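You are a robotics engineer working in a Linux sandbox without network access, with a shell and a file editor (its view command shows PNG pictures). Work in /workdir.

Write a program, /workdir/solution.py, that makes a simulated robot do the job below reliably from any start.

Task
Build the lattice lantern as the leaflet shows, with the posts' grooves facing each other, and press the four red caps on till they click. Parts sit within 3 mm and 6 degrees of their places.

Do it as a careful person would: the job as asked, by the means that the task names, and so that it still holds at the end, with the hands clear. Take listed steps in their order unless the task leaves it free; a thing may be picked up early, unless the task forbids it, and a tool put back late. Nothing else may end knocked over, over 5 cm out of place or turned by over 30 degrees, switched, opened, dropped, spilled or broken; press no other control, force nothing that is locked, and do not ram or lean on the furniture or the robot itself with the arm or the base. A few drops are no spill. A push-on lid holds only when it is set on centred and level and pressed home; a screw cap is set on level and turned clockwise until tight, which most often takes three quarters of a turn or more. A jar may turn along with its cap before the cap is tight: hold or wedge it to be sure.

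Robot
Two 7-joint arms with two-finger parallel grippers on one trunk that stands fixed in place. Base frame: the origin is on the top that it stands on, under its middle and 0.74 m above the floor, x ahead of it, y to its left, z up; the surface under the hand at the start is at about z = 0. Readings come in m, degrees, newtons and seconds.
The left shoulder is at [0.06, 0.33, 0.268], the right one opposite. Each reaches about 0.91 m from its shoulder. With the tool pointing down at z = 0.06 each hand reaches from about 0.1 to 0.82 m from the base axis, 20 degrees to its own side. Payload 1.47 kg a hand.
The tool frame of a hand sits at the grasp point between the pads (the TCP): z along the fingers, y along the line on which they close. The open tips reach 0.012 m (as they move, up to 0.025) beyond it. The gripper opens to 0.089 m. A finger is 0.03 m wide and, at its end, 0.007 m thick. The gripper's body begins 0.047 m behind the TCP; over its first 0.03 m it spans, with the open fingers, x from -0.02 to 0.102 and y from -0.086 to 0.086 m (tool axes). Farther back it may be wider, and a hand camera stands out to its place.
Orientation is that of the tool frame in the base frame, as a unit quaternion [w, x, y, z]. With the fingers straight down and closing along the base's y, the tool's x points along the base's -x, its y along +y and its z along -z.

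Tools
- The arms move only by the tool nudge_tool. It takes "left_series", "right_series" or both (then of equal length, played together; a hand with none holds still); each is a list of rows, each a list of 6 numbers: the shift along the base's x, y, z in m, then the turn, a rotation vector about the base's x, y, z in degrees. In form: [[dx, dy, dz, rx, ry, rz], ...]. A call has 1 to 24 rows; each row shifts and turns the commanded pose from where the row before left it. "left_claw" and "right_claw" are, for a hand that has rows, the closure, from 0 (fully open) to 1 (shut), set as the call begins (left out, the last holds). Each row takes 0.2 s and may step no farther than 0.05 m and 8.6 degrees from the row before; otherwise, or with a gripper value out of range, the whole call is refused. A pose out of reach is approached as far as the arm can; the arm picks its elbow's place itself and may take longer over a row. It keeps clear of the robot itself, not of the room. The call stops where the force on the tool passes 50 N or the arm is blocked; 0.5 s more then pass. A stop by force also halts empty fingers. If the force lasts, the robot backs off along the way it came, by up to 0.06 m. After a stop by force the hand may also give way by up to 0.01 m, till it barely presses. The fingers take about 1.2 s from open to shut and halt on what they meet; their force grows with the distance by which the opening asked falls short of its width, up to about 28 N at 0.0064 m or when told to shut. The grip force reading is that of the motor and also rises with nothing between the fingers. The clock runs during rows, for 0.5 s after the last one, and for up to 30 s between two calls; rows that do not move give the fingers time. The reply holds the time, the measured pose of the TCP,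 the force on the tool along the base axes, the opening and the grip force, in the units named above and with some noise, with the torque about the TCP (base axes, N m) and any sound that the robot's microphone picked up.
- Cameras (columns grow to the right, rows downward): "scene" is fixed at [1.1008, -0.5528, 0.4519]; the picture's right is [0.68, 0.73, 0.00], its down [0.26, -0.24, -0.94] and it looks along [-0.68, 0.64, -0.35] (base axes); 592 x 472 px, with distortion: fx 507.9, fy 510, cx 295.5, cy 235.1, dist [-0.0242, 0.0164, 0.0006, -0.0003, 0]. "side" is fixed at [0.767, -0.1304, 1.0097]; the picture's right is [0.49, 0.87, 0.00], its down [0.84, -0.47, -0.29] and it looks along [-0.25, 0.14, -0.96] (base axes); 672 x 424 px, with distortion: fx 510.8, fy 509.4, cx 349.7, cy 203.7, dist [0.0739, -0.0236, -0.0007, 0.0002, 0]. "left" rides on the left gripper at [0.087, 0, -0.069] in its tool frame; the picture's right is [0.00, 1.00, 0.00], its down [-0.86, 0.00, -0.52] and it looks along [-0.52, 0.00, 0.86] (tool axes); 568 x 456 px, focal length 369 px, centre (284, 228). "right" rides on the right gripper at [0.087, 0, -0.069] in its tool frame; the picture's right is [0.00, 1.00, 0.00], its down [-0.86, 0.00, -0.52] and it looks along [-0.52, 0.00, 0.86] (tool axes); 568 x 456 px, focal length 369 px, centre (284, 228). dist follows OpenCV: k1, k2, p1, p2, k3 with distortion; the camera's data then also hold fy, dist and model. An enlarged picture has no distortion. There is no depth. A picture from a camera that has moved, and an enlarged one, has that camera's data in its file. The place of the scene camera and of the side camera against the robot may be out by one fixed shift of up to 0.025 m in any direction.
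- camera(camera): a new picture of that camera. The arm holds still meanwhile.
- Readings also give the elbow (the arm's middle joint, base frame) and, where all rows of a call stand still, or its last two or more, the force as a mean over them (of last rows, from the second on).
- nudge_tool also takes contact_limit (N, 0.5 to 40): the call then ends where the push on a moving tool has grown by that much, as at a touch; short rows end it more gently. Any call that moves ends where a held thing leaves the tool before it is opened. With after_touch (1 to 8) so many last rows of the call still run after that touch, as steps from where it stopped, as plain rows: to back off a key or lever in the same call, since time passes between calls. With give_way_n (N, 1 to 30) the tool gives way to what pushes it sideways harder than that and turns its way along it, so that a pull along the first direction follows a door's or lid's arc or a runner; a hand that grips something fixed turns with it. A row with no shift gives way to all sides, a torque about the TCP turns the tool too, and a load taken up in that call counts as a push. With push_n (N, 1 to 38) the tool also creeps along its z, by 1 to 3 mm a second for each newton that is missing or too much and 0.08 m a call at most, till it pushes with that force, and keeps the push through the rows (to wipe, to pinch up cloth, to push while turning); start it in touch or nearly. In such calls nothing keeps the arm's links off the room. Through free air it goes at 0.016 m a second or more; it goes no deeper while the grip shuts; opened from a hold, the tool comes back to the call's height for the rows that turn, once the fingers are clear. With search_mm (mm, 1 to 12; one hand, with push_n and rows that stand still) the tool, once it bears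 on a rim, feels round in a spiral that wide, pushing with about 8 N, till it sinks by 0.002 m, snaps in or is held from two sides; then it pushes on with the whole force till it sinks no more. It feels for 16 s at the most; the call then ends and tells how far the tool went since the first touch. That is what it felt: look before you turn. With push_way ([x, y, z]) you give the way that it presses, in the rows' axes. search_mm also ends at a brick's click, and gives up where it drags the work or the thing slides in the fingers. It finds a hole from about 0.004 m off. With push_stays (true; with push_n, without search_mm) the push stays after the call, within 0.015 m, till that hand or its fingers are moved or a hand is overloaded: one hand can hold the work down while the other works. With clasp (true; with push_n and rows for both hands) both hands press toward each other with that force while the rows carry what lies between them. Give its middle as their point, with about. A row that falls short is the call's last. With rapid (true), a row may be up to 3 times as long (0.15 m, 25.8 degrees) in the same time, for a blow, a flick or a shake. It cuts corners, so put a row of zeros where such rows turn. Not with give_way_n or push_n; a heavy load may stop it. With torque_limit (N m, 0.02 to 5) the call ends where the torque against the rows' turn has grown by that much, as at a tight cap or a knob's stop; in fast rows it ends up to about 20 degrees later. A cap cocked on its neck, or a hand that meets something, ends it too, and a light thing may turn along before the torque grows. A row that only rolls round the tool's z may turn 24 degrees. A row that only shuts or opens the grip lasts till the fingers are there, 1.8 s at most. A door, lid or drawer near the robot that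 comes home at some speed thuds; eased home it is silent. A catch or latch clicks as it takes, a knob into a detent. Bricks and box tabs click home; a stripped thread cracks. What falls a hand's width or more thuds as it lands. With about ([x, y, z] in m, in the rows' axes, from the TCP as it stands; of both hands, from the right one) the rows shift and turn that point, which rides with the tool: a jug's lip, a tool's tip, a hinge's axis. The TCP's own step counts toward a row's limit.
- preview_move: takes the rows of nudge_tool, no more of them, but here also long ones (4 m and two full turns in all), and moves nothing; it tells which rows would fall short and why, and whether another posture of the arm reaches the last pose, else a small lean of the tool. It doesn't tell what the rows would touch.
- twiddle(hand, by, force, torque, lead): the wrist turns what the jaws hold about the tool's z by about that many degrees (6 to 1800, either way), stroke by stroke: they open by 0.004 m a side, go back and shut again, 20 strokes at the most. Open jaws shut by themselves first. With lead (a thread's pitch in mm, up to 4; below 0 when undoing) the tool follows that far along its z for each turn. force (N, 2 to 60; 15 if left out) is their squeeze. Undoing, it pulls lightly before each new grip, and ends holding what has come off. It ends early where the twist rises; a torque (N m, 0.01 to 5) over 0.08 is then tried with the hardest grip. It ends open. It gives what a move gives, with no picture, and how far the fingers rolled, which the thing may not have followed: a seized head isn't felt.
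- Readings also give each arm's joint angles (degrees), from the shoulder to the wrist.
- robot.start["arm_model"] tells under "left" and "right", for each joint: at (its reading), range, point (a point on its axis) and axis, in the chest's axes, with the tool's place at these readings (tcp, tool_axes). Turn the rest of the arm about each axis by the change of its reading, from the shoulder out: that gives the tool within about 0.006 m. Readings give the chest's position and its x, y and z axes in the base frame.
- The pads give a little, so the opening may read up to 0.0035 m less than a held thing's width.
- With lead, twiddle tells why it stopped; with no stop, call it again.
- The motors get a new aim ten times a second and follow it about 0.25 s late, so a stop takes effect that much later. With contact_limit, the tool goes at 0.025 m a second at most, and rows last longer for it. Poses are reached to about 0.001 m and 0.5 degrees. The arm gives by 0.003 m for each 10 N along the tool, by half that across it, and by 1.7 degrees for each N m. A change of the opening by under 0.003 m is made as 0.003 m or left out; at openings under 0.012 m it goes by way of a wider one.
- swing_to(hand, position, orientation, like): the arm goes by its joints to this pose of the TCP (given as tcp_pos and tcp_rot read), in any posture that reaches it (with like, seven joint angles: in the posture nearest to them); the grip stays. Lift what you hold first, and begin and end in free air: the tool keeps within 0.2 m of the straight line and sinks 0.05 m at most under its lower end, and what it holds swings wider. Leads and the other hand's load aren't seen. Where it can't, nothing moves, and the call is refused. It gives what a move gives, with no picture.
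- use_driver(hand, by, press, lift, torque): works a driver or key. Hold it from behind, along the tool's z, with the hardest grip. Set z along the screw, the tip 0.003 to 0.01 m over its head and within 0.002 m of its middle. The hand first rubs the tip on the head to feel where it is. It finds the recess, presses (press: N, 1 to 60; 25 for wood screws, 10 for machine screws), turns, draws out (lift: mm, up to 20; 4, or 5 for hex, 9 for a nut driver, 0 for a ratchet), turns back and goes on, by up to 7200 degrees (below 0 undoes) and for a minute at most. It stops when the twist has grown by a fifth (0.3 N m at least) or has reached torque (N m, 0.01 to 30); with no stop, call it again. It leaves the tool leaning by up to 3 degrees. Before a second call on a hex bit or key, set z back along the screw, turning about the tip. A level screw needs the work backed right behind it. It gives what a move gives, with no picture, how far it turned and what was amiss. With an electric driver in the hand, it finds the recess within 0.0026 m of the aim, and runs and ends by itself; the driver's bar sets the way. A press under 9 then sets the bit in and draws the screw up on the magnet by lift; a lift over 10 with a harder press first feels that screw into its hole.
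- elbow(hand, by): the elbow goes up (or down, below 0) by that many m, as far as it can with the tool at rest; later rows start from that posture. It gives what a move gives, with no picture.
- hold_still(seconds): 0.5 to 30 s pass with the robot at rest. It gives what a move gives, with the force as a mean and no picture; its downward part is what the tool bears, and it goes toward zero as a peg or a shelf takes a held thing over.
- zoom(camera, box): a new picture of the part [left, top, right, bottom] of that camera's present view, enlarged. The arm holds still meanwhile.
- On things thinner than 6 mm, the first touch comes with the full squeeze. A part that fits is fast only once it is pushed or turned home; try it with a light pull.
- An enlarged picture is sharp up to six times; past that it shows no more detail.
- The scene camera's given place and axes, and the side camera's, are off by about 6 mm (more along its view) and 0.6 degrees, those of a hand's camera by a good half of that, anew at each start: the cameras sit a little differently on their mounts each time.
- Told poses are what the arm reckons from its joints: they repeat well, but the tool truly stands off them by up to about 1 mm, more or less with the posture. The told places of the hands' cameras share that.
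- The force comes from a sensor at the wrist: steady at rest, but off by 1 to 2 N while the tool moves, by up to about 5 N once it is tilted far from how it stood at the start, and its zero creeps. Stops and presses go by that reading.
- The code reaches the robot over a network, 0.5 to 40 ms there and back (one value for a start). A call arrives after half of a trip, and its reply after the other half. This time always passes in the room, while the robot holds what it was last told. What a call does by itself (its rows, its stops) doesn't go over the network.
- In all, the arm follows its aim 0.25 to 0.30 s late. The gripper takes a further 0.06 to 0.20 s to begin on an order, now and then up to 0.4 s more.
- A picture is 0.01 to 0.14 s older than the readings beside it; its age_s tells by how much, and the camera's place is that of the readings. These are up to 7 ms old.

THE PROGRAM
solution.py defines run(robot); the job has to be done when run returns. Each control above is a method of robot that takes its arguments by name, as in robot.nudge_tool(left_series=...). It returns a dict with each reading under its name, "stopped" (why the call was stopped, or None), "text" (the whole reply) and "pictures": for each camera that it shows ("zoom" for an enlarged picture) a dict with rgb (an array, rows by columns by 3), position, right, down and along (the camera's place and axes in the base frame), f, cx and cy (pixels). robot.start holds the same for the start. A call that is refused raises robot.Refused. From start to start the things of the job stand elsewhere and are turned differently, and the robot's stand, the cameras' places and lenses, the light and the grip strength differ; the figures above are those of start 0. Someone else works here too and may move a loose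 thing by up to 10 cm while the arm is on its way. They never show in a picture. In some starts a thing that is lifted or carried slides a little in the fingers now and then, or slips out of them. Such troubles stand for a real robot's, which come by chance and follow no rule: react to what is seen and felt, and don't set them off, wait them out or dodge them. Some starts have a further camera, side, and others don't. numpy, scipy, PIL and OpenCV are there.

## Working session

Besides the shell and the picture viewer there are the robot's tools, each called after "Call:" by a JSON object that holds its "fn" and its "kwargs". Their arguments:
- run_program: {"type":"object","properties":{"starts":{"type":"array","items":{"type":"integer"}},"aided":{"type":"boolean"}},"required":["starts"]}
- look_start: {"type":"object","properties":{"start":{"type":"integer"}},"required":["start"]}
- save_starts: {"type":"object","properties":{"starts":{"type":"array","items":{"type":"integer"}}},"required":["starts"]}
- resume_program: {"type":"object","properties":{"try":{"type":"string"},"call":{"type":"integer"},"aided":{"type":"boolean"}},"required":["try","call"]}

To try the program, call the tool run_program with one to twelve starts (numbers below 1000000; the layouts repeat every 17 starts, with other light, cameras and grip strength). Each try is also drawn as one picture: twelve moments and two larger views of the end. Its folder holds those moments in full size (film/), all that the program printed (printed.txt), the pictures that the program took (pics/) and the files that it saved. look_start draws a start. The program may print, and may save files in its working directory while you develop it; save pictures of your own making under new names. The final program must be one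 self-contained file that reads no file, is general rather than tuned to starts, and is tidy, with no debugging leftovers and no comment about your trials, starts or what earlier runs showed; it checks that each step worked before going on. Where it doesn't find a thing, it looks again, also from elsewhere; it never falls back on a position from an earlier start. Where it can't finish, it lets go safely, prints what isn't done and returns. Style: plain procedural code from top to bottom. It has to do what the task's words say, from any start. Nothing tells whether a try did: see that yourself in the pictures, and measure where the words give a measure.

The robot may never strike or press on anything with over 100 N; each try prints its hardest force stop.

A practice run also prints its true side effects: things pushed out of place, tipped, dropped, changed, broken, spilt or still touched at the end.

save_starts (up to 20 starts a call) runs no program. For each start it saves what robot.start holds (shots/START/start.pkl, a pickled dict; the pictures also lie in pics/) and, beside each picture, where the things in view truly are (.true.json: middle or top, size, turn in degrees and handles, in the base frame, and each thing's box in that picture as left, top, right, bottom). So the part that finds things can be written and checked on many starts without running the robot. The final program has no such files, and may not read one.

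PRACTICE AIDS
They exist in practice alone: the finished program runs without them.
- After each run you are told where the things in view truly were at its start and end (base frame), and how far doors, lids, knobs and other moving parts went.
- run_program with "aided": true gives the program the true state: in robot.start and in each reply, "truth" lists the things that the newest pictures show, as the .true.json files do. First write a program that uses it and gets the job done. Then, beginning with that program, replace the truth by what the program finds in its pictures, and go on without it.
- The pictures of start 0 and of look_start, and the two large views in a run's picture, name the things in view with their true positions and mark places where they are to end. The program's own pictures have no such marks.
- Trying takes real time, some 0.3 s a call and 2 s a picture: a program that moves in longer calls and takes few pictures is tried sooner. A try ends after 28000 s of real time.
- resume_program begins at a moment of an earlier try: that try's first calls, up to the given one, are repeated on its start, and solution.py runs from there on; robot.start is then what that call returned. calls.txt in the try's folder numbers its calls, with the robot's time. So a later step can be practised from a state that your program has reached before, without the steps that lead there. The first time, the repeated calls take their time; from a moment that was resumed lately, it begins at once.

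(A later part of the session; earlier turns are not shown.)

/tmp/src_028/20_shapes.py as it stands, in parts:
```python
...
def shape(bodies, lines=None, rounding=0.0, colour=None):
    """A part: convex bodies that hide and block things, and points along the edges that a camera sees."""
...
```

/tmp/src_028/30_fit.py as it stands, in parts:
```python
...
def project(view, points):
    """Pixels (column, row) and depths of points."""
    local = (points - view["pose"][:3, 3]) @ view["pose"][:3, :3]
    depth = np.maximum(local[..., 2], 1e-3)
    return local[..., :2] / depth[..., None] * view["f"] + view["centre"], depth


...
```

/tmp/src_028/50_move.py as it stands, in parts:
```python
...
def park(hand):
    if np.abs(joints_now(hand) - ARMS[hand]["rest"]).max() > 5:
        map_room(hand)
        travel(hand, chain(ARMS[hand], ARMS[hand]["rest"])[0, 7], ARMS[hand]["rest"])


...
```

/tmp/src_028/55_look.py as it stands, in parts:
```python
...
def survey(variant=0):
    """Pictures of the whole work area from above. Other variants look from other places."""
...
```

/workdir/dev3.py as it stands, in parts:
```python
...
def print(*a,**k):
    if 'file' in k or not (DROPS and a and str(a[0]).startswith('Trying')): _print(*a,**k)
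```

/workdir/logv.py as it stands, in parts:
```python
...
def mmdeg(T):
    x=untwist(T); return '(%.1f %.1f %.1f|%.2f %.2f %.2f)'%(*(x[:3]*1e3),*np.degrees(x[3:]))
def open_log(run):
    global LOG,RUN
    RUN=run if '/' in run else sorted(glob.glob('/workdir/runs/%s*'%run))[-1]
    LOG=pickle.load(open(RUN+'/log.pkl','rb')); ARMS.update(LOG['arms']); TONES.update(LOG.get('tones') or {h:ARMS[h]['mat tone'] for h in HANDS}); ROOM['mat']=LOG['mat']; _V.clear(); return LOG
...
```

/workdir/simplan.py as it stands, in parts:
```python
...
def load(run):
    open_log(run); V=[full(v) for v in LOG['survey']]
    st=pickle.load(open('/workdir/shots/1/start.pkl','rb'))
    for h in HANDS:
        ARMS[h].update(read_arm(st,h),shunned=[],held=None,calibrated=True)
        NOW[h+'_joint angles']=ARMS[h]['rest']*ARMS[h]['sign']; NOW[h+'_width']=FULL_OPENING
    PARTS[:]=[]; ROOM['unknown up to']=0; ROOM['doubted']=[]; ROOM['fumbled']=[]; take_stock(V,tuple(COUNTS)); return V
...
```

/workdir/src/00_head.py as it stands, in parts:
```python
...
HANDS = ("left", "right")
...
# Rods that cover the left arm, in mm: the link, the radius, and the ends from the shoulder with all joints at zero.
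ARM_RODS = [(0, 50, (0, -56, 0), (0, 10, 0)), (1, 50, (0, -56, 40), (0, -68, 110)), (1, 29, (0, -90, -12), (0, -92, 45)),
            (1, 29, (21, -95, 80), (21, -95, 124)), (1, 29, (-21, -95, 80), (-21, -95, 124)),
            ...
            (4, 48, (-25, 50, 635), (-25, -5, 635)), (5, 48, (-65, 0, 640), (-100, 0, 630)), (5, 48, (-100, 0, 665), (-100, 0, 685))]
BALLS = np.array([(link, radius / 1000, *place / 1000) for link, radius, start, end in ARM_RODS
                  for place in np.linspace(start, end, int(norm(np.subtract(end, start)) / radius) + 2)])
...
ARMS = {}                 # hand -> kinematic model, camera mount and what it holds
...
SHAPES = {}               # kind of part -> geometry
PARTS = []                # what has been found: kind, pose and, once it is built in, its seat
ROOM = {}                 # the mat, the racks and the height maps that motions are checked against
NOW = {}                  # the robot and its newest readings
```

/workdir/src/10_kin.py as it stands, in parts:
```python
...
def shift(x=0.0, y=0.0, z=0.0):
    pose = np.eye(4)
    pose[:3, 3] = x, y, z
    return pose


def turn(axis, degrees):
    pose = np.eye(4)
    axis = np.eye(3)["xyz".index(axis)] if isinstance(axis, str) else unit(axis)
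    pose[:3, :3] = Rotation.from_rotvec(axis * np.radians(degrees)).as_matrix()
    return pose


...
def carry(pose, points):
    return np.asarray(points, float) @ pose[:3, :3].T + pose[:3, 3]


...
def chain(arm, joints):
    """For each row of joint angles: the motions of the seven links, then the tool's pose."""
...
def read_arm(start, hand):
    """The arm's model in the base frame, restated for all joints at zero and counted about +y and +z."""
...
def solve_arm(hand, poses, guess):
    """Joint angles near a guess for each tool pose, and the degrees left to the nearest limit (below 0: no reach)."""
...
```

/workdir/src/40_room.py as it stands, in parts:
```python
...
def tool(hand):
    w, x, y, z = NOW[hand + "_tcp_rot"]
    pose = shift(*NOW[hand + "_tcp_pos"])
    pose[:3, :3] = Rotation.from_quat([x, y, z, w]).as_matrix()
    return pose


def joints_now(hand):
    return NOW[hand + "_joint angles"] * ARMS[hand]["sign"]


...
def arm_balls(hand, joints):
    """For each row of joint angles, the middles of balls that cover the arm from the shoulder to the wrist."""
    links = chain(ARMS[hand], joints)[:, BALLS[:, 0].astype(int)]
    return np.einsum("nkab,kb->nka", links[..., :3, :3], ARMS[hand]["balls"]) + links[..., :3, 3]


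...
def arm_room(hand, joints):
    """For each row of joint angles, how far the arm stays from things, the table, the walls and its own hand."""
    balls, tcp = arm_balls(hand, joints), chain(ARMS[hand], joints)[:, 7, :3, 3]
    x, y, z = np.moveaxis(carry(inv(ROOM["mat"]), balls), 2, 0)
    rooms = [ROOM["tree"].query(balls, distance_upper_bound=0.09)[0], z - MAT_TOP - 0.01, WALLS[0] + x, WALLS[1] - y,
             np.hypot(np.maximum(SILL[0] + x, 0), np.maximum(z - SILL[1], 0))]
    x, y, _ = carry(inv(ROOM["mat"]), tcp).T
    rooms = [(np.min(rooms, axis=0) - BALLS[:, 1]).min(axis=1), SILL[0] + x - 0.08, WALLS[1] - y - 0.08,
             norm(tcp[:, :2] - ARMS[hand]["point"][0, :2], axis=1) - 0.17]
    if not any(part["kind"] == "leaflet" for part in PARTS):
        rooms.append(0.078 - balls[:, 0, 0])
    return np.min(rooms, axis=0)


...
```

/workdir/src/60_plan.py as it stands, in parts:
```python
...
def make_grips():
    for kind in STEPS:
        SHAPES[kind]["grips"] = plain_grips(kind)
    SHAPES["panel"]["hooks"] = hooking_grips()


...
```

View /workdir/v/a.png

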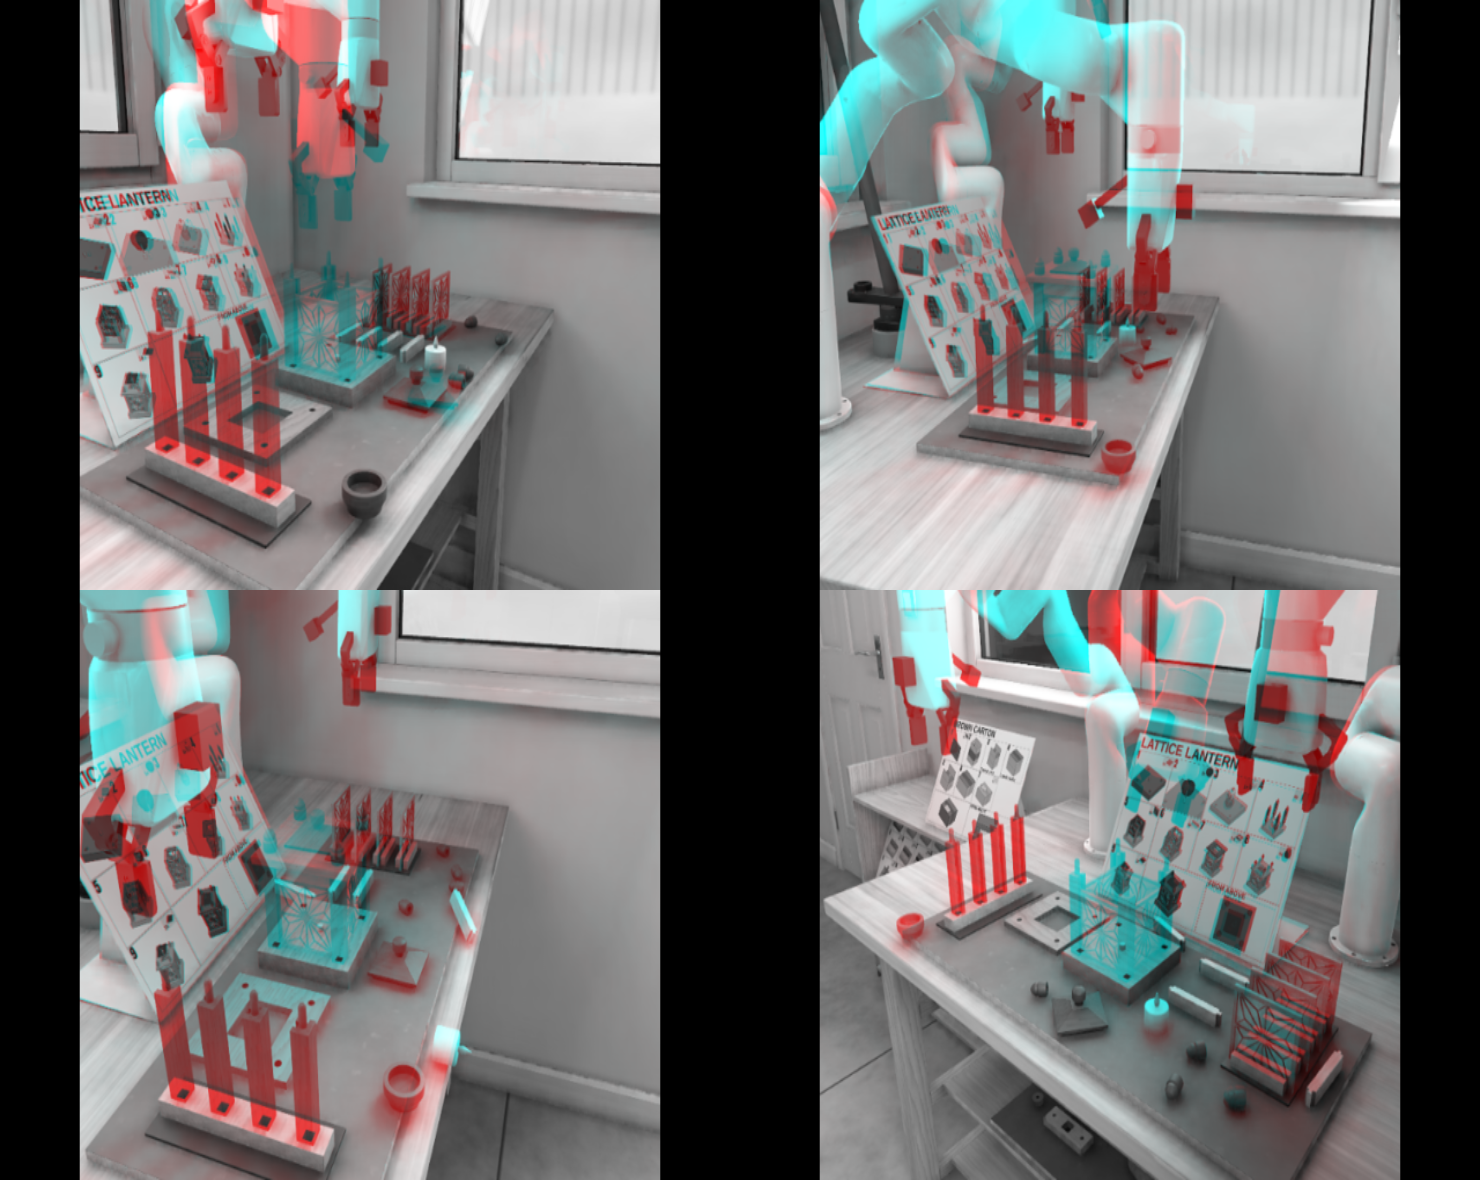

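```bash
cd /workdir && cat > /tmp/e.py <<'E'
exec(open('/tmp/ed.py').read())
s=open('/workdir/src/00_head.py').read()
a=s.index('ARM_RODS = ['); b=s.index('BALLS = np')
s=s[:a]+'''ARM_RODS = [(0, 50, (0, -56, 0), (0, 10, 0)), (1, 48, (0, -68, 110), (0, 0, 110)), (1, 48, (0, 0, 150), (0, 0, 190)),
            (1, 29, (21, -97, -16), (21, -97, 124)), (1, 29, (-21, -97, -16), (-21, -97, 124)),
            (2, 48, (8, -10, 225), (25, -20, 260)), (2, 50, (53, -25, 293), (53, 65, 293)),
            (3, 50, (27, 65, 329), (-25, 65, 400)), (3, 50, (-25, 0, 385), (-25, 0, 480)),
            (4, 48, (-25, 20, 520), (-25, 50, 585)), (4, 48, (-25, 50, 635), (-25, -5, 635)),
            (5, 48, (-65, 0, 640), (-100, 0, 630)), (5, 48, (-100, 0, 665), (-100, 0, 685))]
'''+s[b:]
open('/workdir/src/00_head.py','w').write(s)
E
python /tmp/e.py; cat > /tmp/t32.py <<'E'
exec(open('/workdir/logv.py').read())
import sys
rows=[]; ims=[]
for r in sorted(glob.glob('/workdir/runs/%s*/log.pkl'%(sys.argv[1] if len(sys.argv)>1 else '02[0-8]'))):
    L=open_log(r[:-8]); P=L['snaps'][min(L['snaps'])][0]; lf=[p for p in P if p['kind']=='leaflet'][0]; T=KDTree(carry(lf['pose'],SHAPES['leaflet']['point'])); out=[]
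    for hand,mir in (('left',1),('right',-1)):
        ARMS[hand]['balls']=BALLS[:,2:]*[1,mir,1]+ARMS[hand]['point'][0]
        C=[c for c in L['calls'] if hand+'_joint angles' in c[3]]; Q=np.array([c[3][hand+'_joint angles'] for c in C])*ARMS[hand]['sign']
        N=[c[0] for c in C]; Qi=[];Ni=[]
        for a,b,n in zip(Q[:-1],Q[1:],N[1:]):
            k=int(np.abs(b-a).max()/2)+1; Qi+=list(np.linspace(a,b,k+1)[1:]); Ni+=[n]*k
        D=T.query(arm_balls(hand,np.array(Qi)))[0]-BALLS[:,1]; d=D.min(1); i=d.argmin()
        out.append((round(d[i]*1e3),hand[0],'b%d'%D[i].argmin(),Ni[i]))
    fs=sorted(glob.glob(r[:-8]+'/film/*.png')); a,b=[cv2.imread(f,0) for f in (fs[0],fs[-1])]
    sc=L['scene']; v=dict(sc,pose=sc['error']@sc['pose']); px=project(v,carry(lf['pose'],SHAPES['leaflet']['inner']))[0]
    k=a.shape[0]/sc['image'].shape[0]; px=(px-np.array(sc['image'].shape[1::-1])/2)*k+np.array(a.shape[::-1])/2
    m=np.zeros_like(a); cv2.fillConvexPoly(m,cv2.convexHull(px.astype(np.int32)),1)
    f=cv2.goodFeaturesToTrack(a,150,0.02,5,mask=m)
    g,ok,err=cv2.calcOpticalFlowPyrLK(a,b,f,None,winSize=(15,15)); e=norm((g-f)[:,0],axis=1)[(ok[:,0]>0)&(err[:,0]<np.median(err)+1)]
    rows.append((min(out),r[14:-8],int(r[:-8].split('start')[1])%17,np.median(e).round(2),np.percentile(e,85).round(2),len(e),max(out)))
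for x in sorted(rows): print(*x)
E
python /tmp/t32.py
```

```text
(-21, 'l', 'b8', 413) 027_start83 15 5.5 6.89 89 (83, 'r', 'b13', 35)
(-18, 'l', 'b36', 1173) 021_start64 13 2.52 3.65 55 (168, 'r', 'b40', 49)
(-15, 'l', 'b8', 206) 028_start107 5 5.28 8.87 60 (9, 'r', 'b10', 1089)
(-15, 'l', 'b8', 220) 022_start56 5 2.9 8.82 78 (2, 'r', 'b10', 414)
(-15, 'l', 'b8', 283) 020_start42 8 2.02 25.82 67 (1, 'r', 'b11', 349)
(-14, 'l', 'b7', 1312) 028_start115 13 7.8 57.6 61 (32, 'r', 'b39', 952)
(-13, 'r', 'b8', 679) 027_start94 9 1.13 1.86 80 (14, 'l', 'b8', 922)
(-11, 'r', 'b10', 1068) 021_start48 14 1.36 1.47 85 (5, 'l', 'b10', 878)
(-8, 'r', 'b8', 26) 021_start43 9 0.05 0.11 75 (12, 'l', 'b11', 1127)
(-7, 'l', 'b13', 653) 026_start81 13 33.33 48.67 37 (50, 'r', 'b38', 714)
(-5, 'l', 'b13', 861) 024_start81 13 36.76 63.72 38 (167, 'r', 'b40', 46)
(-5, 'l', 'b8', 306) 023_start66 15 0.03 0.1 92 (45, 'r', 'b23', 1241)
(-5, 'r', 'b10', 1173) 028_start102 0 0.03 0.12 64 (6, 'l', 'b10', 929)
(-5, 'r', 'b10', 1823) 026_start68 0 0.04 0.07 78 (6, 'l', 'b10', 1609)
(-4, 'l', 'b6', 944) 020_start47 13 8.52 21.17 23 (70, 'r', 'b40', 1153)
(-3, 'l', 'b12', 1250) 028_start118 16 2.68 3.05 82 (128, 'r', 'b13', 36)
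(-2, 'l', 'b8', 367) 022_start62 11 0.79 1.24 93 (-2, 'r', 'b9', 125)
(-2, 'l', 'b8', 743) 023_start62 11 2.73 4.0 87 (-2, 'r', 'b9', 1060)
(-2, 'l', 'b9', 1011) 021_start45 11 2.1 2.21 76 (-1, 'r', 'b9', 1159)
(-2, 'r', 'b10', 1191) 020_start34 0 0.03 0.1 94 (7, 'l', 'b10', 897)
(-1, 'l', 'b10', 1185) 028_start117 15 0.04 0.07 98 (45, 'r', 'b13', 78)
(-1, 'l', 'b8', 640) 021_start46 12 0.04 0.09 76 (75, 'r', 'b12', 1510)
(-1, 'r', 'b6', 1209) 026_start70 2 0.13 50.42 67 (1, 'l', 'b8', 1113)
(0, 'l', 'b10', 1005) 028_start110 8 5.02 55.88 73 (1, 'r', 'b11', 203)
(0, 'l', 'b8', 628) 024_start70 2 1.17 54.91 68 (28, 'r', 'b10', 88)
(0, 'r', 'b8', 575) 024_start68 0 0.04 0.08 80 (12, 'l', 'b8', 419)
(0, 'r', 'b9', 1490) 023_start51 0 3.61 4.64 92 (11, 'l', 'b10', 595)
(1, 'l', 'b10', 1049) 020_start49 15 0.02 0.07 81 (45, 'r', 'b13', 78)
(1, 'l', 'b8', 808) 022_start53 2 0.08 0.14 80 (27, 'r', 'b10', 398)
(1, 'r', 'b12', 667) 026_start72 4 0.08 0.21 76 (5, 'l', 'b8', 1713)
(2, 'l', 'b10', 995) 020_start39 5 0.04 0.11 75 (6, 'r', 'b10', 910)
(4, 'l', 'b10', 1166) 028_start104 2 0.07 27.27 67 (30, 'r', 'b10', 87)
(5, 'l', 'b8', 505) 024_start72 4 0.03 0.08 76 (29, 'r', 'b10', 137)
(5, 'r', 'b8', 237) 022_start51 0 0.03 0.07 100 (14, 'l', 'b8', 52)
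(6, 'l', 'b10', 1043) 020_start35 1 0.04 0.06 75 (12, 'r', 'b13', 924)
(6, 'l', 'b8', 2) 021_start50 16 0.04 0.11 75 (110, 'r', 'b13', 87)
(6, 'l', 'b8', 820) 027_start88 3 0.05 0.09 88 (22, 'r', 'b8', 766)
(6, 'r', 'b10', 929) 020_start44 10 0.04 0.13 83 (8, 'l', 'b10', 1022)
(7, 'l', 'b10', 1099) 021_start59 8 0.05 0.09 83 (10, 'r', 'b11', 144)
(7, 'r', 'b12', 1178) 028_start106 4 0.16 21.83 66 (12, 'l', 'b10', 1260)
(7, 'r', 'b8', 41) 021_start41 7 0.3 0.46 79 (17, 'l', 'b12', 1469)
(8, 'r', 'b12', 875) 021_start37 3 0.04 0.08 76 (21, 'l', 'b10', 1137)
(9, 'l', 'b10', 1016) 028_start105 3 0.03 0.08 89 (9, 'r', 'b12', 905)
(9, 'l', 'b10', 1064) 028_start112 10 0.05 0.13 91 (10, 'r', 'b10', 101)
(9, 'l', 'b8', 2) 028_start114 12 0.03 0.1 83 (72, 'r', 'b13', 892)
(10, 'r', 'b8', 48) 028_start109 7 4.09 5.96 74 (27, 'l', 'b11', 860)
(14, 'r', 'b8', 310) 023_start58 7 0.04 0.17 81 (30, 'l', 'b8', 211)
(16, 'l', 'b10', 1083) 021_start36 2 0.06 0.26 77 (28, 'r', 'b10', 1244)
(18, 'l', 'b0', 765) 027_start86 1 42.81 84.68 70 (30, 'r', 'b8', 429)
(22, 'l', 'b5', 835) 021_start57 6 0.03 0.07 82 (29, 'r', 'b10', 1145)
(23, 'l', 'b4', 947) 020_start40 6 0.05 0.14 79 (29, 'r', 'b10', 1018)
(27, 'l', 'b0', 830) 021_start38 4 0.05 0.17 82 (29, 'r', 'b10', 135)
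```

```bash
cd /workdir && cat > /tmp/t33.py <<'E'
exec(open('/workdir/logv.py').read())
rows=[]
for r in sorted(glob.glob('/workdir/runs/02[0-8]*/log.pkl')):
    L=open_log(r[:-8]); P=L['snaps'][min(L['snaps'])][0]; lf=[p for p in P if p['kind']=='leaflet'][0]; T=KDTree(carry(lf['pose'],SHAPES['leaflet']['point'])); out=[]
    last=max(v['call'] for v in L['survey'])
    for hand,mir in (('left',1),('right',-1)):
        ARMS[hand]['balls']=BALLS[:,2:]*[1,mir,1]+ARMS[hand]['point'][0]
        C=[c for c in L['calls'] if hand+'_joint angles' in c[3] and c[0]<=last]; Q=np.array([c[3][hand+'_joint angles'] for c in C])*ARMS[hand]['sign']
        N=[c[0] for c in C]; Qi=[];Ni=[]
        for a,b,n in zip(Q[:-1],Q[1:],N[1:]):
            k=int(np.abs(b-a).max()/2)+1; Qi+=list(np.linspace(a,b,k+1)[1:]); Ni+=[n]*k
        D=T.query(arm_balls(hand,np.array(Qi)))[0]-BALLS[:,1]; d=D.min(1); i=d.argmin()
        dr=(T.query(arm_balls(hand,ARMS[hand]['rest']))[0]-BALLS[:,1]).min()
        out.append('%s %d b%d c%d q%s rest %d'%(hand[0],d[i]*1e3,D[i].argmin(),Ni[i],Qi[i][:2].round().astype(int).tolist(),dr*1e3))
    top=carry(lf['pose']@turn('y',-28.7),[[0,.21,.315],[0,-.21,.315]])
    rows.append((int(r[:-8].split('start')[1])%17,r[14:-8],(top[:,:2]*1e3).round().astype(int).tolist(),mmdeg(inv(L['mat'])@lf['pose']),*out))
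for x in sorted(rows): print(*x)
E
python /tmp/t33.py
```

```text
0 020_start34 [[126, 204], [120, -216]] (-190.4 -29.3 2.1|-0.23 -0.13 -0.84) l 59 b8 c16 q[-26, -50] rest 71 r 7 b8 c26 q[-1, -34] rest 61
0 022_start51 [[130, 205], [122, -215]] (-190.3 -30.9 1.0|-0.32 0.46 -1.09) l 60 b8 c11 q[-24, -23] rest 74 r 11 b8 c26 q[1, -34] rest 63
0 023_start51 [[128, 205], [120, -215]] (-189.1 -31.6 2.1|-0.27 -0.11 -0.89) l 57 b9 c8 q[-21, -3] rest 72 r 9 b8 c26 q[1, -34] rest 61
0 024_start68 [[124, 204], [117, -216]] (-189.4 -28.7 3.1|0.03 -0.80 -0.99) l 56 b8 c16 q[-26, -50] rest 69 r 6 b8 c26 q[1, -34] rest 59
0 026_start68 [[125, 204], [118, -216]] (-189.8 -28.6 2.8|-0.04 -0.67 -0.92) l 56 b8 c16 q[-25, -50] rest 69 r 7 b8 c26 q[1, -34] rest 59
0 028_start102 [[126, 205], [118, -215]] (-189.8 -29.2 2.8|-0.03 -0.81 -1.11) l 61 b8 c10 q[-27, -22] rest 70 r 5 b8 c26 q[-1, -34] rest 59
1 020_start35 [[102, 242], [107, -178]] (-205.2 13.5 3.6|0.04 -1.17 0.64) l 22 b0 c7 q[-24, -5] rest 32 r 29 b8 c26 q[1, -37] rest 65
1 027_start86 [[103, 244], [105, -176]] (-205.1 11.7 2.7|-0.13 -0.99 0.61) l 17 b0 c45 q[-19, -24] rest 31 r 30 b8 c29 q[3, -34] rest 65
2 021_start36 [[113, 242], [118, -178]] (-201.9 14.6 -0.2|0.12 0.63 0.66) l 32 b0 c7 q[-24, -3] rest 41 r 34 b8 c26 q[1, -34] rest 75
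2 022_start53 [[107, 242], [111, -178]] (-199.2 13.2 4.2|0.07 -1.25 0.54) l 28 b0 c10 q[-24, -23] rest 36 r 31 b14 c2 q[-33, 36] rest 69
2 024_start70 [[106, 241], [110, -179]] (-199.0 13.0 5.0|0.06 -1.63 0.61) l 27 b0 c7 q[-25, -3] rest 35 r 30 b8 c26 q[1, -34] rest 68
2 026_start70 [[106, 241], [111, -178]] (-199.4 12.9 4.9|0.08 -1.43 0.62) l 26 b0 c8 q[-23, -3] rest 36 r 30 b8 c26 q[1, -34] rest 69
2 028_start104 [[106, 244], [110, -176]] (-199.5 13.9 4.3|-0.03 -1.52 0.52) l 23 b0 c16 q[-21, -53] rest 34 r 33 b8 c26 q[3, -37] rest 69
3 021_start37 [[110, 236], [100, -184]] (-203.6 1.8 4.0|0.06 -1.12 -1.48) l 34 b0 c7 q[-25, -2] rest 42 r 22 b8 c29 q[1, -43] rest 56
3 027_start88 [[111, 236], [100, -184]] (-203.7 2.3 4.0|0.08 -0.86 -1.50) l 31 b8 c17 q[-22, -46] rest 42 r 22 b8 c29 q[3, -38] rest 57
3 028_start105 [[115, 236], [104, -184]] (-204.8 2.5 1.6|0.12 0.14 -1.47) l 34 b8 c16 q[-21, -46] rest 46 r 23 b8 c26 q[2, -38] rest 60
4 021_start38 [[110, 242], [110, -178]] (-196.6 16.3 3.2|0.19 -1.25 0.13) l 31 b0 c7 q[-24, -4] rest 39 r 29 b8 c29 q[-1, -38] rest 67
4 024_start72 [[109, 242], [109, -178]] (-196.5 15.7 4.1|0.04 -1.23 0.26) l 28 b0 c7 q[-23, -3] rest 38 r 30 b8 c26 q[1, -34] rest 67
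4 026_start72 [[110, 242], [110, -178]] (-197.7 16.3 3.3|-0.01 -1.05 -0.01) l 29 b0 c8 q[-24, -3] rest 38 r 30 b8 c26 q[1, -34] rest 68
4 028_start106 [[110, 242], [110, -178]] (-197.2 16.0 2.8|0.04 -1.01 0.24) l 32 b0 c8 q[-26, -4] rest 39 r 30 b8 c29 q[-1, -38] rest 68
5 020_start39 [[101, 223], [99, -197]] (-210.1 -9.6 3.5|-0.09 -0.86 -0.13) l 29 b9 c7 q[-22, -4] rest 42 r 9 b8 c29 q[2, -38] rest 49
5 022_start56 [[101, 223], [98, -197]] (-209.9 -8.4 4.3|0.16 -1.14 -0.44) l 21 b8 c16 q[-21, -50] rest 42 r 9 b8 c26 q[3, -34] rest 47
5 028_start107 [[109, 225], [108, -195]] (-211.6 -7.2 -0.3|-0.24 1.30 -0.08) l 36 b8 c16 q[-26, -47] rest 46 r 13 b11 c2 q[20, 41] rest 58
6 020_start40 [[126, 245], [108, -175]] (-192.0 8.2 3.6|0.07 -1.21 -2.45) l 42 b0 c7 q[-24, -6] rest 50 r 33 b8 c26 q[1, -37] rest 68
6 021_start57 [[126, 246], [107, -174]] (-192.7 8.7 3.1|0.10 -1.15 -2.55) l 43 b0 c8 q[-24, -3] rest 50 r 33 b8 c29 q[2, -35] rest 68
7 021_start41 [[100, 177], [103, -243]] (-208.5 47.6 2.5|-0.03 -0.81 0.44) l 29 b8 c13 q[-7, -36] rest 61 r 16 b8 c30 q[17, -52] rest 32
7 023_start58 [[100, 176], [102, -244]] (-209.0 46.7 2.6|0.20 -1.10 0.56) l 30 b8 c13 q[-7, -36] rest 61 r 14 b8 c29 q[17, -53] rest 31
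7 028_start109 [[99, 177], [102, -243]] (-209.2 47.3 3.5|0.08 -1.24 0.70) l 29 b8 c14 q[-4, -34] rest 60 r 18 b8 c30 q[19, -49] rest 31
8 020_start42 [[107, 230], [106, -190]] (-202.3 -0.5 4.0|0.06 -1.10 -0.06) l 33 b8 c16 q[-25, -50] rest 42 r 18 b8 c26 q[1, -34] rest 58
8 021_start59 [[111, 230], [111, -190]] (-203.9 -0.3 1.9|-0.09 0.13 0.06) l 29 b8 c16 q[-21, -50] rest 45 r 19 b14 c2 q[-35, 37] rest 63
8 028_start110 [[107, 230], [107, -190]] (-203.4 -1.2 3.5|-0.05 -0.86 0.01) l 26 b8 c17 q[-21, -50] rest 42 r 20 b8 c26 q[3, -34] rest 59
9 021_start43 [[100, 192], [109, -228]] (-208.1 -36.5 2.2|-0.20 -0.48 1.44) l 41 b8 c16 q[-26, -52] rest 52 r -7 b8 c26 q[-1, -37] rest 45
9 027_start94 [[100, 192], [108, -228]] (-208.2 -36.7 3.1|-0.04 -0.41 1.37) l 36 b8 c16 q[-23, -49] rest 52 r -4 b8 c26 q[2, -40] rest 45
10 020_start44 [[111, 227], [96, -193]] (-206.2 -9.4 3.9|0.07 -1.25 -2.07) l 39 b8 c16 q[-26, -52] rest 47 r 11 b8 c29 q[1, -45] rest 48
10 028_start112 [[111, 227], [98, -193]] (-205.7 -8.4 3.0|-0.04 -0.93 -1.89) l 38 b0 c7 q[-24, -6] rest 48 r 12 b8 c29 q[2, -40] rest 49
11 021_start45 [[106, 211], [101, -209]] (-207.5 -21.6 2.6|-0.00 -0.71 -0.79) l 26 b4 c2 q[-59, 51] rest 50 r 0 b8 c25 q[1, -34] rest 45
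11 022_start62 [[105, 211], [100, -209]] (-206.4 -21.9 3.2|0.02 -1.01 -0.68) l 28 b8 c16 q[-21, -50] rest 49 r 0 b8 c26 q[2, -34] rest 45
11 023_start62 [[106, 211], [102, -209]] (-207.5 -21.7 2.5|-0.09 -0.71 -0.80) l 29 b8 c16 q[-21, -49] rest 49 r 0 b8 c27 q[2, -34] rest 46
12 021_start46 [[159, 290], [149, -130]] (-204.0 -93.2 3.3|-0.01 -1.25 -1.41) l 1 b8 c2 q[29, -19] rest 54 r 112 b8 c26 q[21, -14] rest 128
12 028_start114 [[164, 291], [153, -129]] (-204.6 -92.7 1.9|0.04 -0.25 -1.43) l 9 b8 c2 q[28, -14] rest 57 r 120 b8 c26 q[24, -18] rest 132
13 020_start47 [[286, 496], [170, 93]] (-228.5 59.7 -1.9|-1.70 -0.35 29.10) l 67 b11 c13 q[3, 29] rest 115 r 245 b40 c29 q[62, -32] rest 327
13 021_start64 [[290, 493], [177, 90]] (-218.7 63.9 10.0|-2.45 -0.66 29.57) l 77 b13 c13 q[-12, 34] rest 122 r 225 b40 c29 q[62, -29] rest 327
13 024_start81 [[288, 494], [173, 91]] (-223.7 64.1 3.3|-1.81 -0.34 29.11) l 73 b12 c13 q[-11, 37] rest 119 r 238 b40 c30 q[58, -30] rest 326
13 026_start81 [[287, 495], [173, 91]] (-223.0 64.4 4.1|-1.84 -0.60 29.19) l 72 b12 c13 q[-10, 37] rest 118 r 239 b40 c30 q[58, -30] rest 326
13 028_start115 [[294, 491], [178, 88]] (-224.3 63.9 0.4|-1.73 0.85 29.22) l 83 b12 c13 q[-12, 35] rest 125 r 241 b40 c30 q[59, -32] rest 325
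14 021_start48 [[106, 198], [113, -222]] (-199.9 -30.3 3.3|-0.05 -0.98 0.94) l 43 b8 c16 q[-26, -49] rest 55 r -1 b8 c26 q[-1, -34] rest 52
15 020_start49 [[139, 259], [168, -160]] (-211.1 -110.6 1.1|0.07 -0.07 3.83) l 11 b8 c2 q[9, -21] rest 54 r 89 b11 c2 q[16, 23] rest 126
15 023_start66 [[139, 258], [167, -161]] (-212.3 -109.7 0.7|0.15 -0.09 3.65) l 11 b8 c2 q[8, -24] rest 54 r 109 b8 c27 q[22, -17] rest 125
15 027_start83 [[135, 259], [163, -161]] (-210.1 -110.6 3.3|0.11 -1.06 3.86) l -2 b8 c2 q[14, -27] rest 50 r 106 b8 c27 q[22, -17] rest 122
15 028_start117 [[136, 259], [165, -160]] (-210.4 -109.0 2.2|0.01 -0.79 3.70) l 16 b8 c16 q[3, -34] rest 51 r 84 b10 c2 q[8, 16] rest 124
16 021_start50 [[171, 335], [165, -85]] (-187.4 -41.5 4.0|-0.03 -1.22 -1.13) l 5 b8 c2 q[34, -26] rest 53 r 159 b8 c26 q[23, -17] rest 171
16 028_start118 [[173, 336], [167, -84]] (-187.5 -41.9 3.3|-0.22 -1.01 -0.84) l 6 b8 c2 q[35, -23] rest 55 r 160 b8 c26 q[22, -19] rest 174
```

```bash
cd /workdir && cat > /tmp/t34.py <<'E'
exec(open('/workdir/logv.py').read())
def dbg(*a): pass
make_grips()
def setq(h,q):
    NOW[h+'_joint angles']=np.array(q)*ARMS[h]['sign']; T=chain(ARMS[h],q)[0,7]; x,y,z,w=Rotation.from_matrix(T[:3,:3]).as_quat()
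    NOW[h+'_tcp_pos']=T[:3,3]; NOW[h+'_tcp_rot']=[w,x,y,z]
WORST=[]
def note(h,a,b):
    D=LT.query(arm_balls(h,np.linspace(a,b,int(np.abs(a-b).max()/2)+2)))[0]-BALLS[:,1]; WORST.append(D.min())
def swing(h,q,pose,halvings=3): note(h,joints_now(h),q); setq(h,q)
def slide(h,pose,speed=0.1,**k):
    q=joints_now(h); setq(h,solve_arm(h,pose,q)[0][0]); return False
def open_to(h,w): NOW[h+'_width']=w
def snap(h,points=None): return (h[0],round(np.degrees(np.arccos(-tool(h)[2,2]))),round(joints_now(h)[0]))
seen=set()
for r in sorted(glob.glob('/workdir/runs/02[01]*/log.pkl')):
    s=int(r[:-8].split('start')[1])%17
    if s in seen: continue
    seen.add(s); L=open_log(r[:-8]); P=L['snaps'][min(L['snaps'])][0]; lf=[p for p in P if p['kind']=='leaflet'][0]; LT=KDTree(carry(lf['pose'],SHAPES['leaflet']['point']))
    st=pickle.load(open('/workdir/shots/%d/start.pkl'%s,'rb')); NOW.update(st)
    for h in HANDS: ARMS[h].update(read_arm(st,h),shunned=[],held=None,calibrated=True)
    PARTS[:]=[]; ROOM['unknown up to']=0.27; WORST.clear(); t=time.time()
    for h in HANDS: slide(h,shift(z=max(0.38-tool(h)[2,3],0))@tool(h))
    for h in HANDS: park(h)
    w0=min(WORST); WORST.clear()
    print(s,*[len(survey(1)),len(survey(2))],survey(),round(w0*1e3),round(min(WORST)*1e3),round(time.time()-t),flush=True)
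E
python /tmp/t34.py; sed -i 's/rooms.append(0.078 - balls/rooms.append(0.058 - balls/' src/40_room.py; python /tmp/t34.py
```

```text
0 8 8 [('l', 5, -23), ('l', 31, -28), ('l', 31, -27), ('l', 25, -54), ('r', 5, 31), ('r', 31, 37), ('r', 31, 0), ('r', 25, 16)] 55 3 1
1 8 8 [('l', 5, -24), ('l', 31, -28), ('l', 31, -28), ('l', 25, -54), ('r', 5, 31), ('r', 31, 37), ('r', 31, 0), ('r', 25, 16)] 32 -19 1
5 8 8 [('l', 5, -23), ('l', 31, -28), ('l', 31, -27), ('l', 25, -54), ('r', 5, 31), ('r', 31, 37), ('r', 31, 0), ('r', 25, 16)] 9 -14 1
6 8 8 [('l', 5, -23), ('l', 31, -28), ('l', 31, -27), ('l', 25, -54), ('r', 5, 31), ('r', 31, 37), ('r', 31, 1), ('r', 25, 16)] 51 -1 1
8 8 8 [('l', 5, -24), ('l', 31, -29), ('l', 31, -28), ('l', 25, -57), ('r', 5, 31), ('r', 31, 37), ('r', 31, 0), ('r', 25, 16)] 43 -14 1
10 8 8 [('l', 5, -23), ('l', 31, -27), ('l', 31, -27), ('l', 25, -53), ('r', 5, 30), ('r', 31, 36), ('r', 31, -1), ('r', 25, 15)] 47 -11 1
13 7 7 [('l', 5, -21), ('l', 31, -17), ('l', 31, 4), ('l', 25, 4), ('r', 5, 39), ('r', 31, 52), ('r', 31, 66), ('r', 25, 71)] 113 64 1
15 8 8 [('l', 5, -4), ('l', 31, -4), ('l', 31, -4), ('l', 25, -14), ('l', 5, -29), ('l', 31, -34), ('r', 31, 21), ('r', 25, 35)] 52 20 1
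2 8 8 [('l', 5, -24), ('l', 31, -29), ('l', 31, -29), ('l', 25, -58), ('r', 5, 31), ('r', 31, 37), ('r', 31, 0), ('r', 25, 16)] 42 -8 1
3 8 8 [('l', 5, -23), ('l', 31, -28), ('l', 31, -28), ('l', 25, -54), ('r', 5, 31), ('r', 31, 37), ('r', 31, 0), ('r', 25, 16)] 42 -13 1
4 8 8 [('l', 5, -23), ('l', 31, -28), ('l', 31, -28), ('l', 25, -54), ('r', 5, 31), ('r', 31, 37), ('r', 31, 0), ('r', 25, 16)] 40 -13 1
7 8 8 [('l', 5, -34), ('l', 31, -40), ('l', 31, -7), ('l', 25, -23), ('r', 5, 20), ('r', 31, 24), ('r', 31, 21), ('r', 25, 44)] 33 -15 1
9 8 8 [('l', 5, -23), ('l', 31, -28), ('l', 31, -29), ('l', 25, -56), ('r', 5, 31), ('r', 31, 36), ('r', 31, -1), ('r', 25, 15)] 46 -13 1
11 8 8 [('l', 5, -23), ('l', 31, -28), ('l', 31, -27), ('l', 25, -53), ('r', 5, 31), ('r', 31, 36), ('r', 31, 0), ('r', 25, 15)] 46 -2 1
12 8 8 [('l', 5, -4), ('l', 31, -5), ('l', 31, -5), ('l', 25, -15), ('l', 5, -30), ('l', 31, -34), ('r', 31, 22), ('r', 25, 36)] 2 37 1
14 8 8 [('l', 5, -23), ('l', 31, -28), ('l', 31, -27), ('l', 25, -54), ('r', 5, 31), ('r', 31, 37), ('r', 31, 0), ('r', 25, 16)] 40 -6 1
16 8 8 [('l', 5, -4), ('l', 31, -5), ('l', 31, -5), ('l', 25, -16), ('l', 5, -30), ('l', 31, -35), ('r', 31, 21), ('r', 25, 35)] 6 49 1
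0 8 8 [('l', 5, -23), ('l', 31, -28), ('l', 31, -27), ('l', 25, -54), ('r', 5, 31), ('r', 31, 37), ('r', 31, 39), ('r', 25, 67)] 55 38 1
1 8 8 [('l', 5, -24), ('l', 31, -28), ('l', 31, -28), ('l', 25, -54), ('r', 5, 31), ('r', 31, 37), ('r', 31, 39), ('r', 25, 69)] 32 21 1
5 8 8 [('l', 5, -23), ('l', 31, -28), ('l', 31, -27), ('l', 25, -54), ('r', 5, 31), ('r', 31, 37), ('r', 31, 39), ('r', 25, 68)] 9 22 1
6 8 8 [('l', 5, -23), ('l', 31, -28), ('l', 31, -27), ('l', 25, -54), ('r', 5, 31), ('r', 31, 37), ('r', 31, 40), ('r', 25, 69)] 51 40 1
8 8 8 [('l', 5, -24), ('l', 31, -29), ('l', 31, -28), ('l', 25, -57), ('r', 5, 31), ('r', 31, 37), ('r', 31, 39), ('r', 25, 68)] 43 28 1
10 8 8 [('l', 5, -23), ('l', 31, -27), ('l', 31, -27), ('l', 25, -53), ('r', 5, 30), ('r', 31, 36), ('r', 31, 39), ('r', 25, 68)] 47 25 1
13 7 7 [('l', 5, -21), ('l', 31, -17), ('l', 31, -27), ('l', 25, -46), ('r', 5, 39), ('r', 31, 52), ('r', 31, 66), ('r', 25, 71)] 113 65 1
15 8 8 [('l', 5, -34), ('l', 31, -39), ('l', 31, -42), ('l', 25, -14), ('l', 5, -29), ('l', 31, -34), ('r', 31, 21), ('r', 25, 35)] 52 43 1
2 8 8 [('l', 5, -24), ('l', 31, -29), ('l', 31, -29), ('l', 25, -58), ('r', 5, 31), ('r', 31, 37), ('r', 31, 39), ('r', 25, 68)] 42 30 1
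3 8 8 [('l', 5, -23), ('l', 31, -28), ('l', 31, -28), ('l', 25, -54), ('r', 5, 31), ('r', 31, 37), ('r', 31, 40), ('r', 25, 70)] 42 28 1
4 8 8 [('l', 5, -23), ('l', 31, -28), ('l', 31, -28), ('l', 25, -54), ('r', 5, 31), ('r', 31, 37), ('r', 31, 40), ('r', 25, 71)] 40 28 1
7 8 8 [('l', 5, -34), ('l', 31, -40), ('l', 19, -39), ('l', 25, -23), ('r', 5, 20), ('r', 31, 24), ('r', 31, 21), ('r', 25, 44)] 33 15 1
9 8 8 [('l', 5, -23), ('l', 31, -28), ('l', 31, -29), ('l', 25, -56), ('r', 5, 31), ('r', 31, 36), ('r', 31, 38), ('r', 25, 66)] 46 23 1
11 8 8 [('l', 5, -23), ('l', 31, -28), ('l', 31, -27), ('l', 25, -53), ('r', 5, 31), ('r', 31, 36), ('r', 31, 38), ('r', 25, 66)] 46 21 1
12 8 8 [('l', 5, -35), ('l', 31, -40), ('l', 31, -43), ('l', 25, -15), ('l', 5, -30), ('l', 31, -34), ('r', 31, 22), ('r', 25, 36)] 2 50 1
14 8 8 [('l', 5, -23), ('l', 31, -28), ('l', 31, -27), ('l', 25, -54), ('r', 5, 31), ('r', 31, 37), ('r', 31, 38), ('r', 25, 66)] 40 29 1
16 8 8 [('l', 5, -35), ('l', 31, -41), ('l', 31, -48), ('l', 25, -16), ('l', 5, -30), ('l', 31, -35), ('r', 31, 21), ('r', 25, 35)] 6 50 1
```

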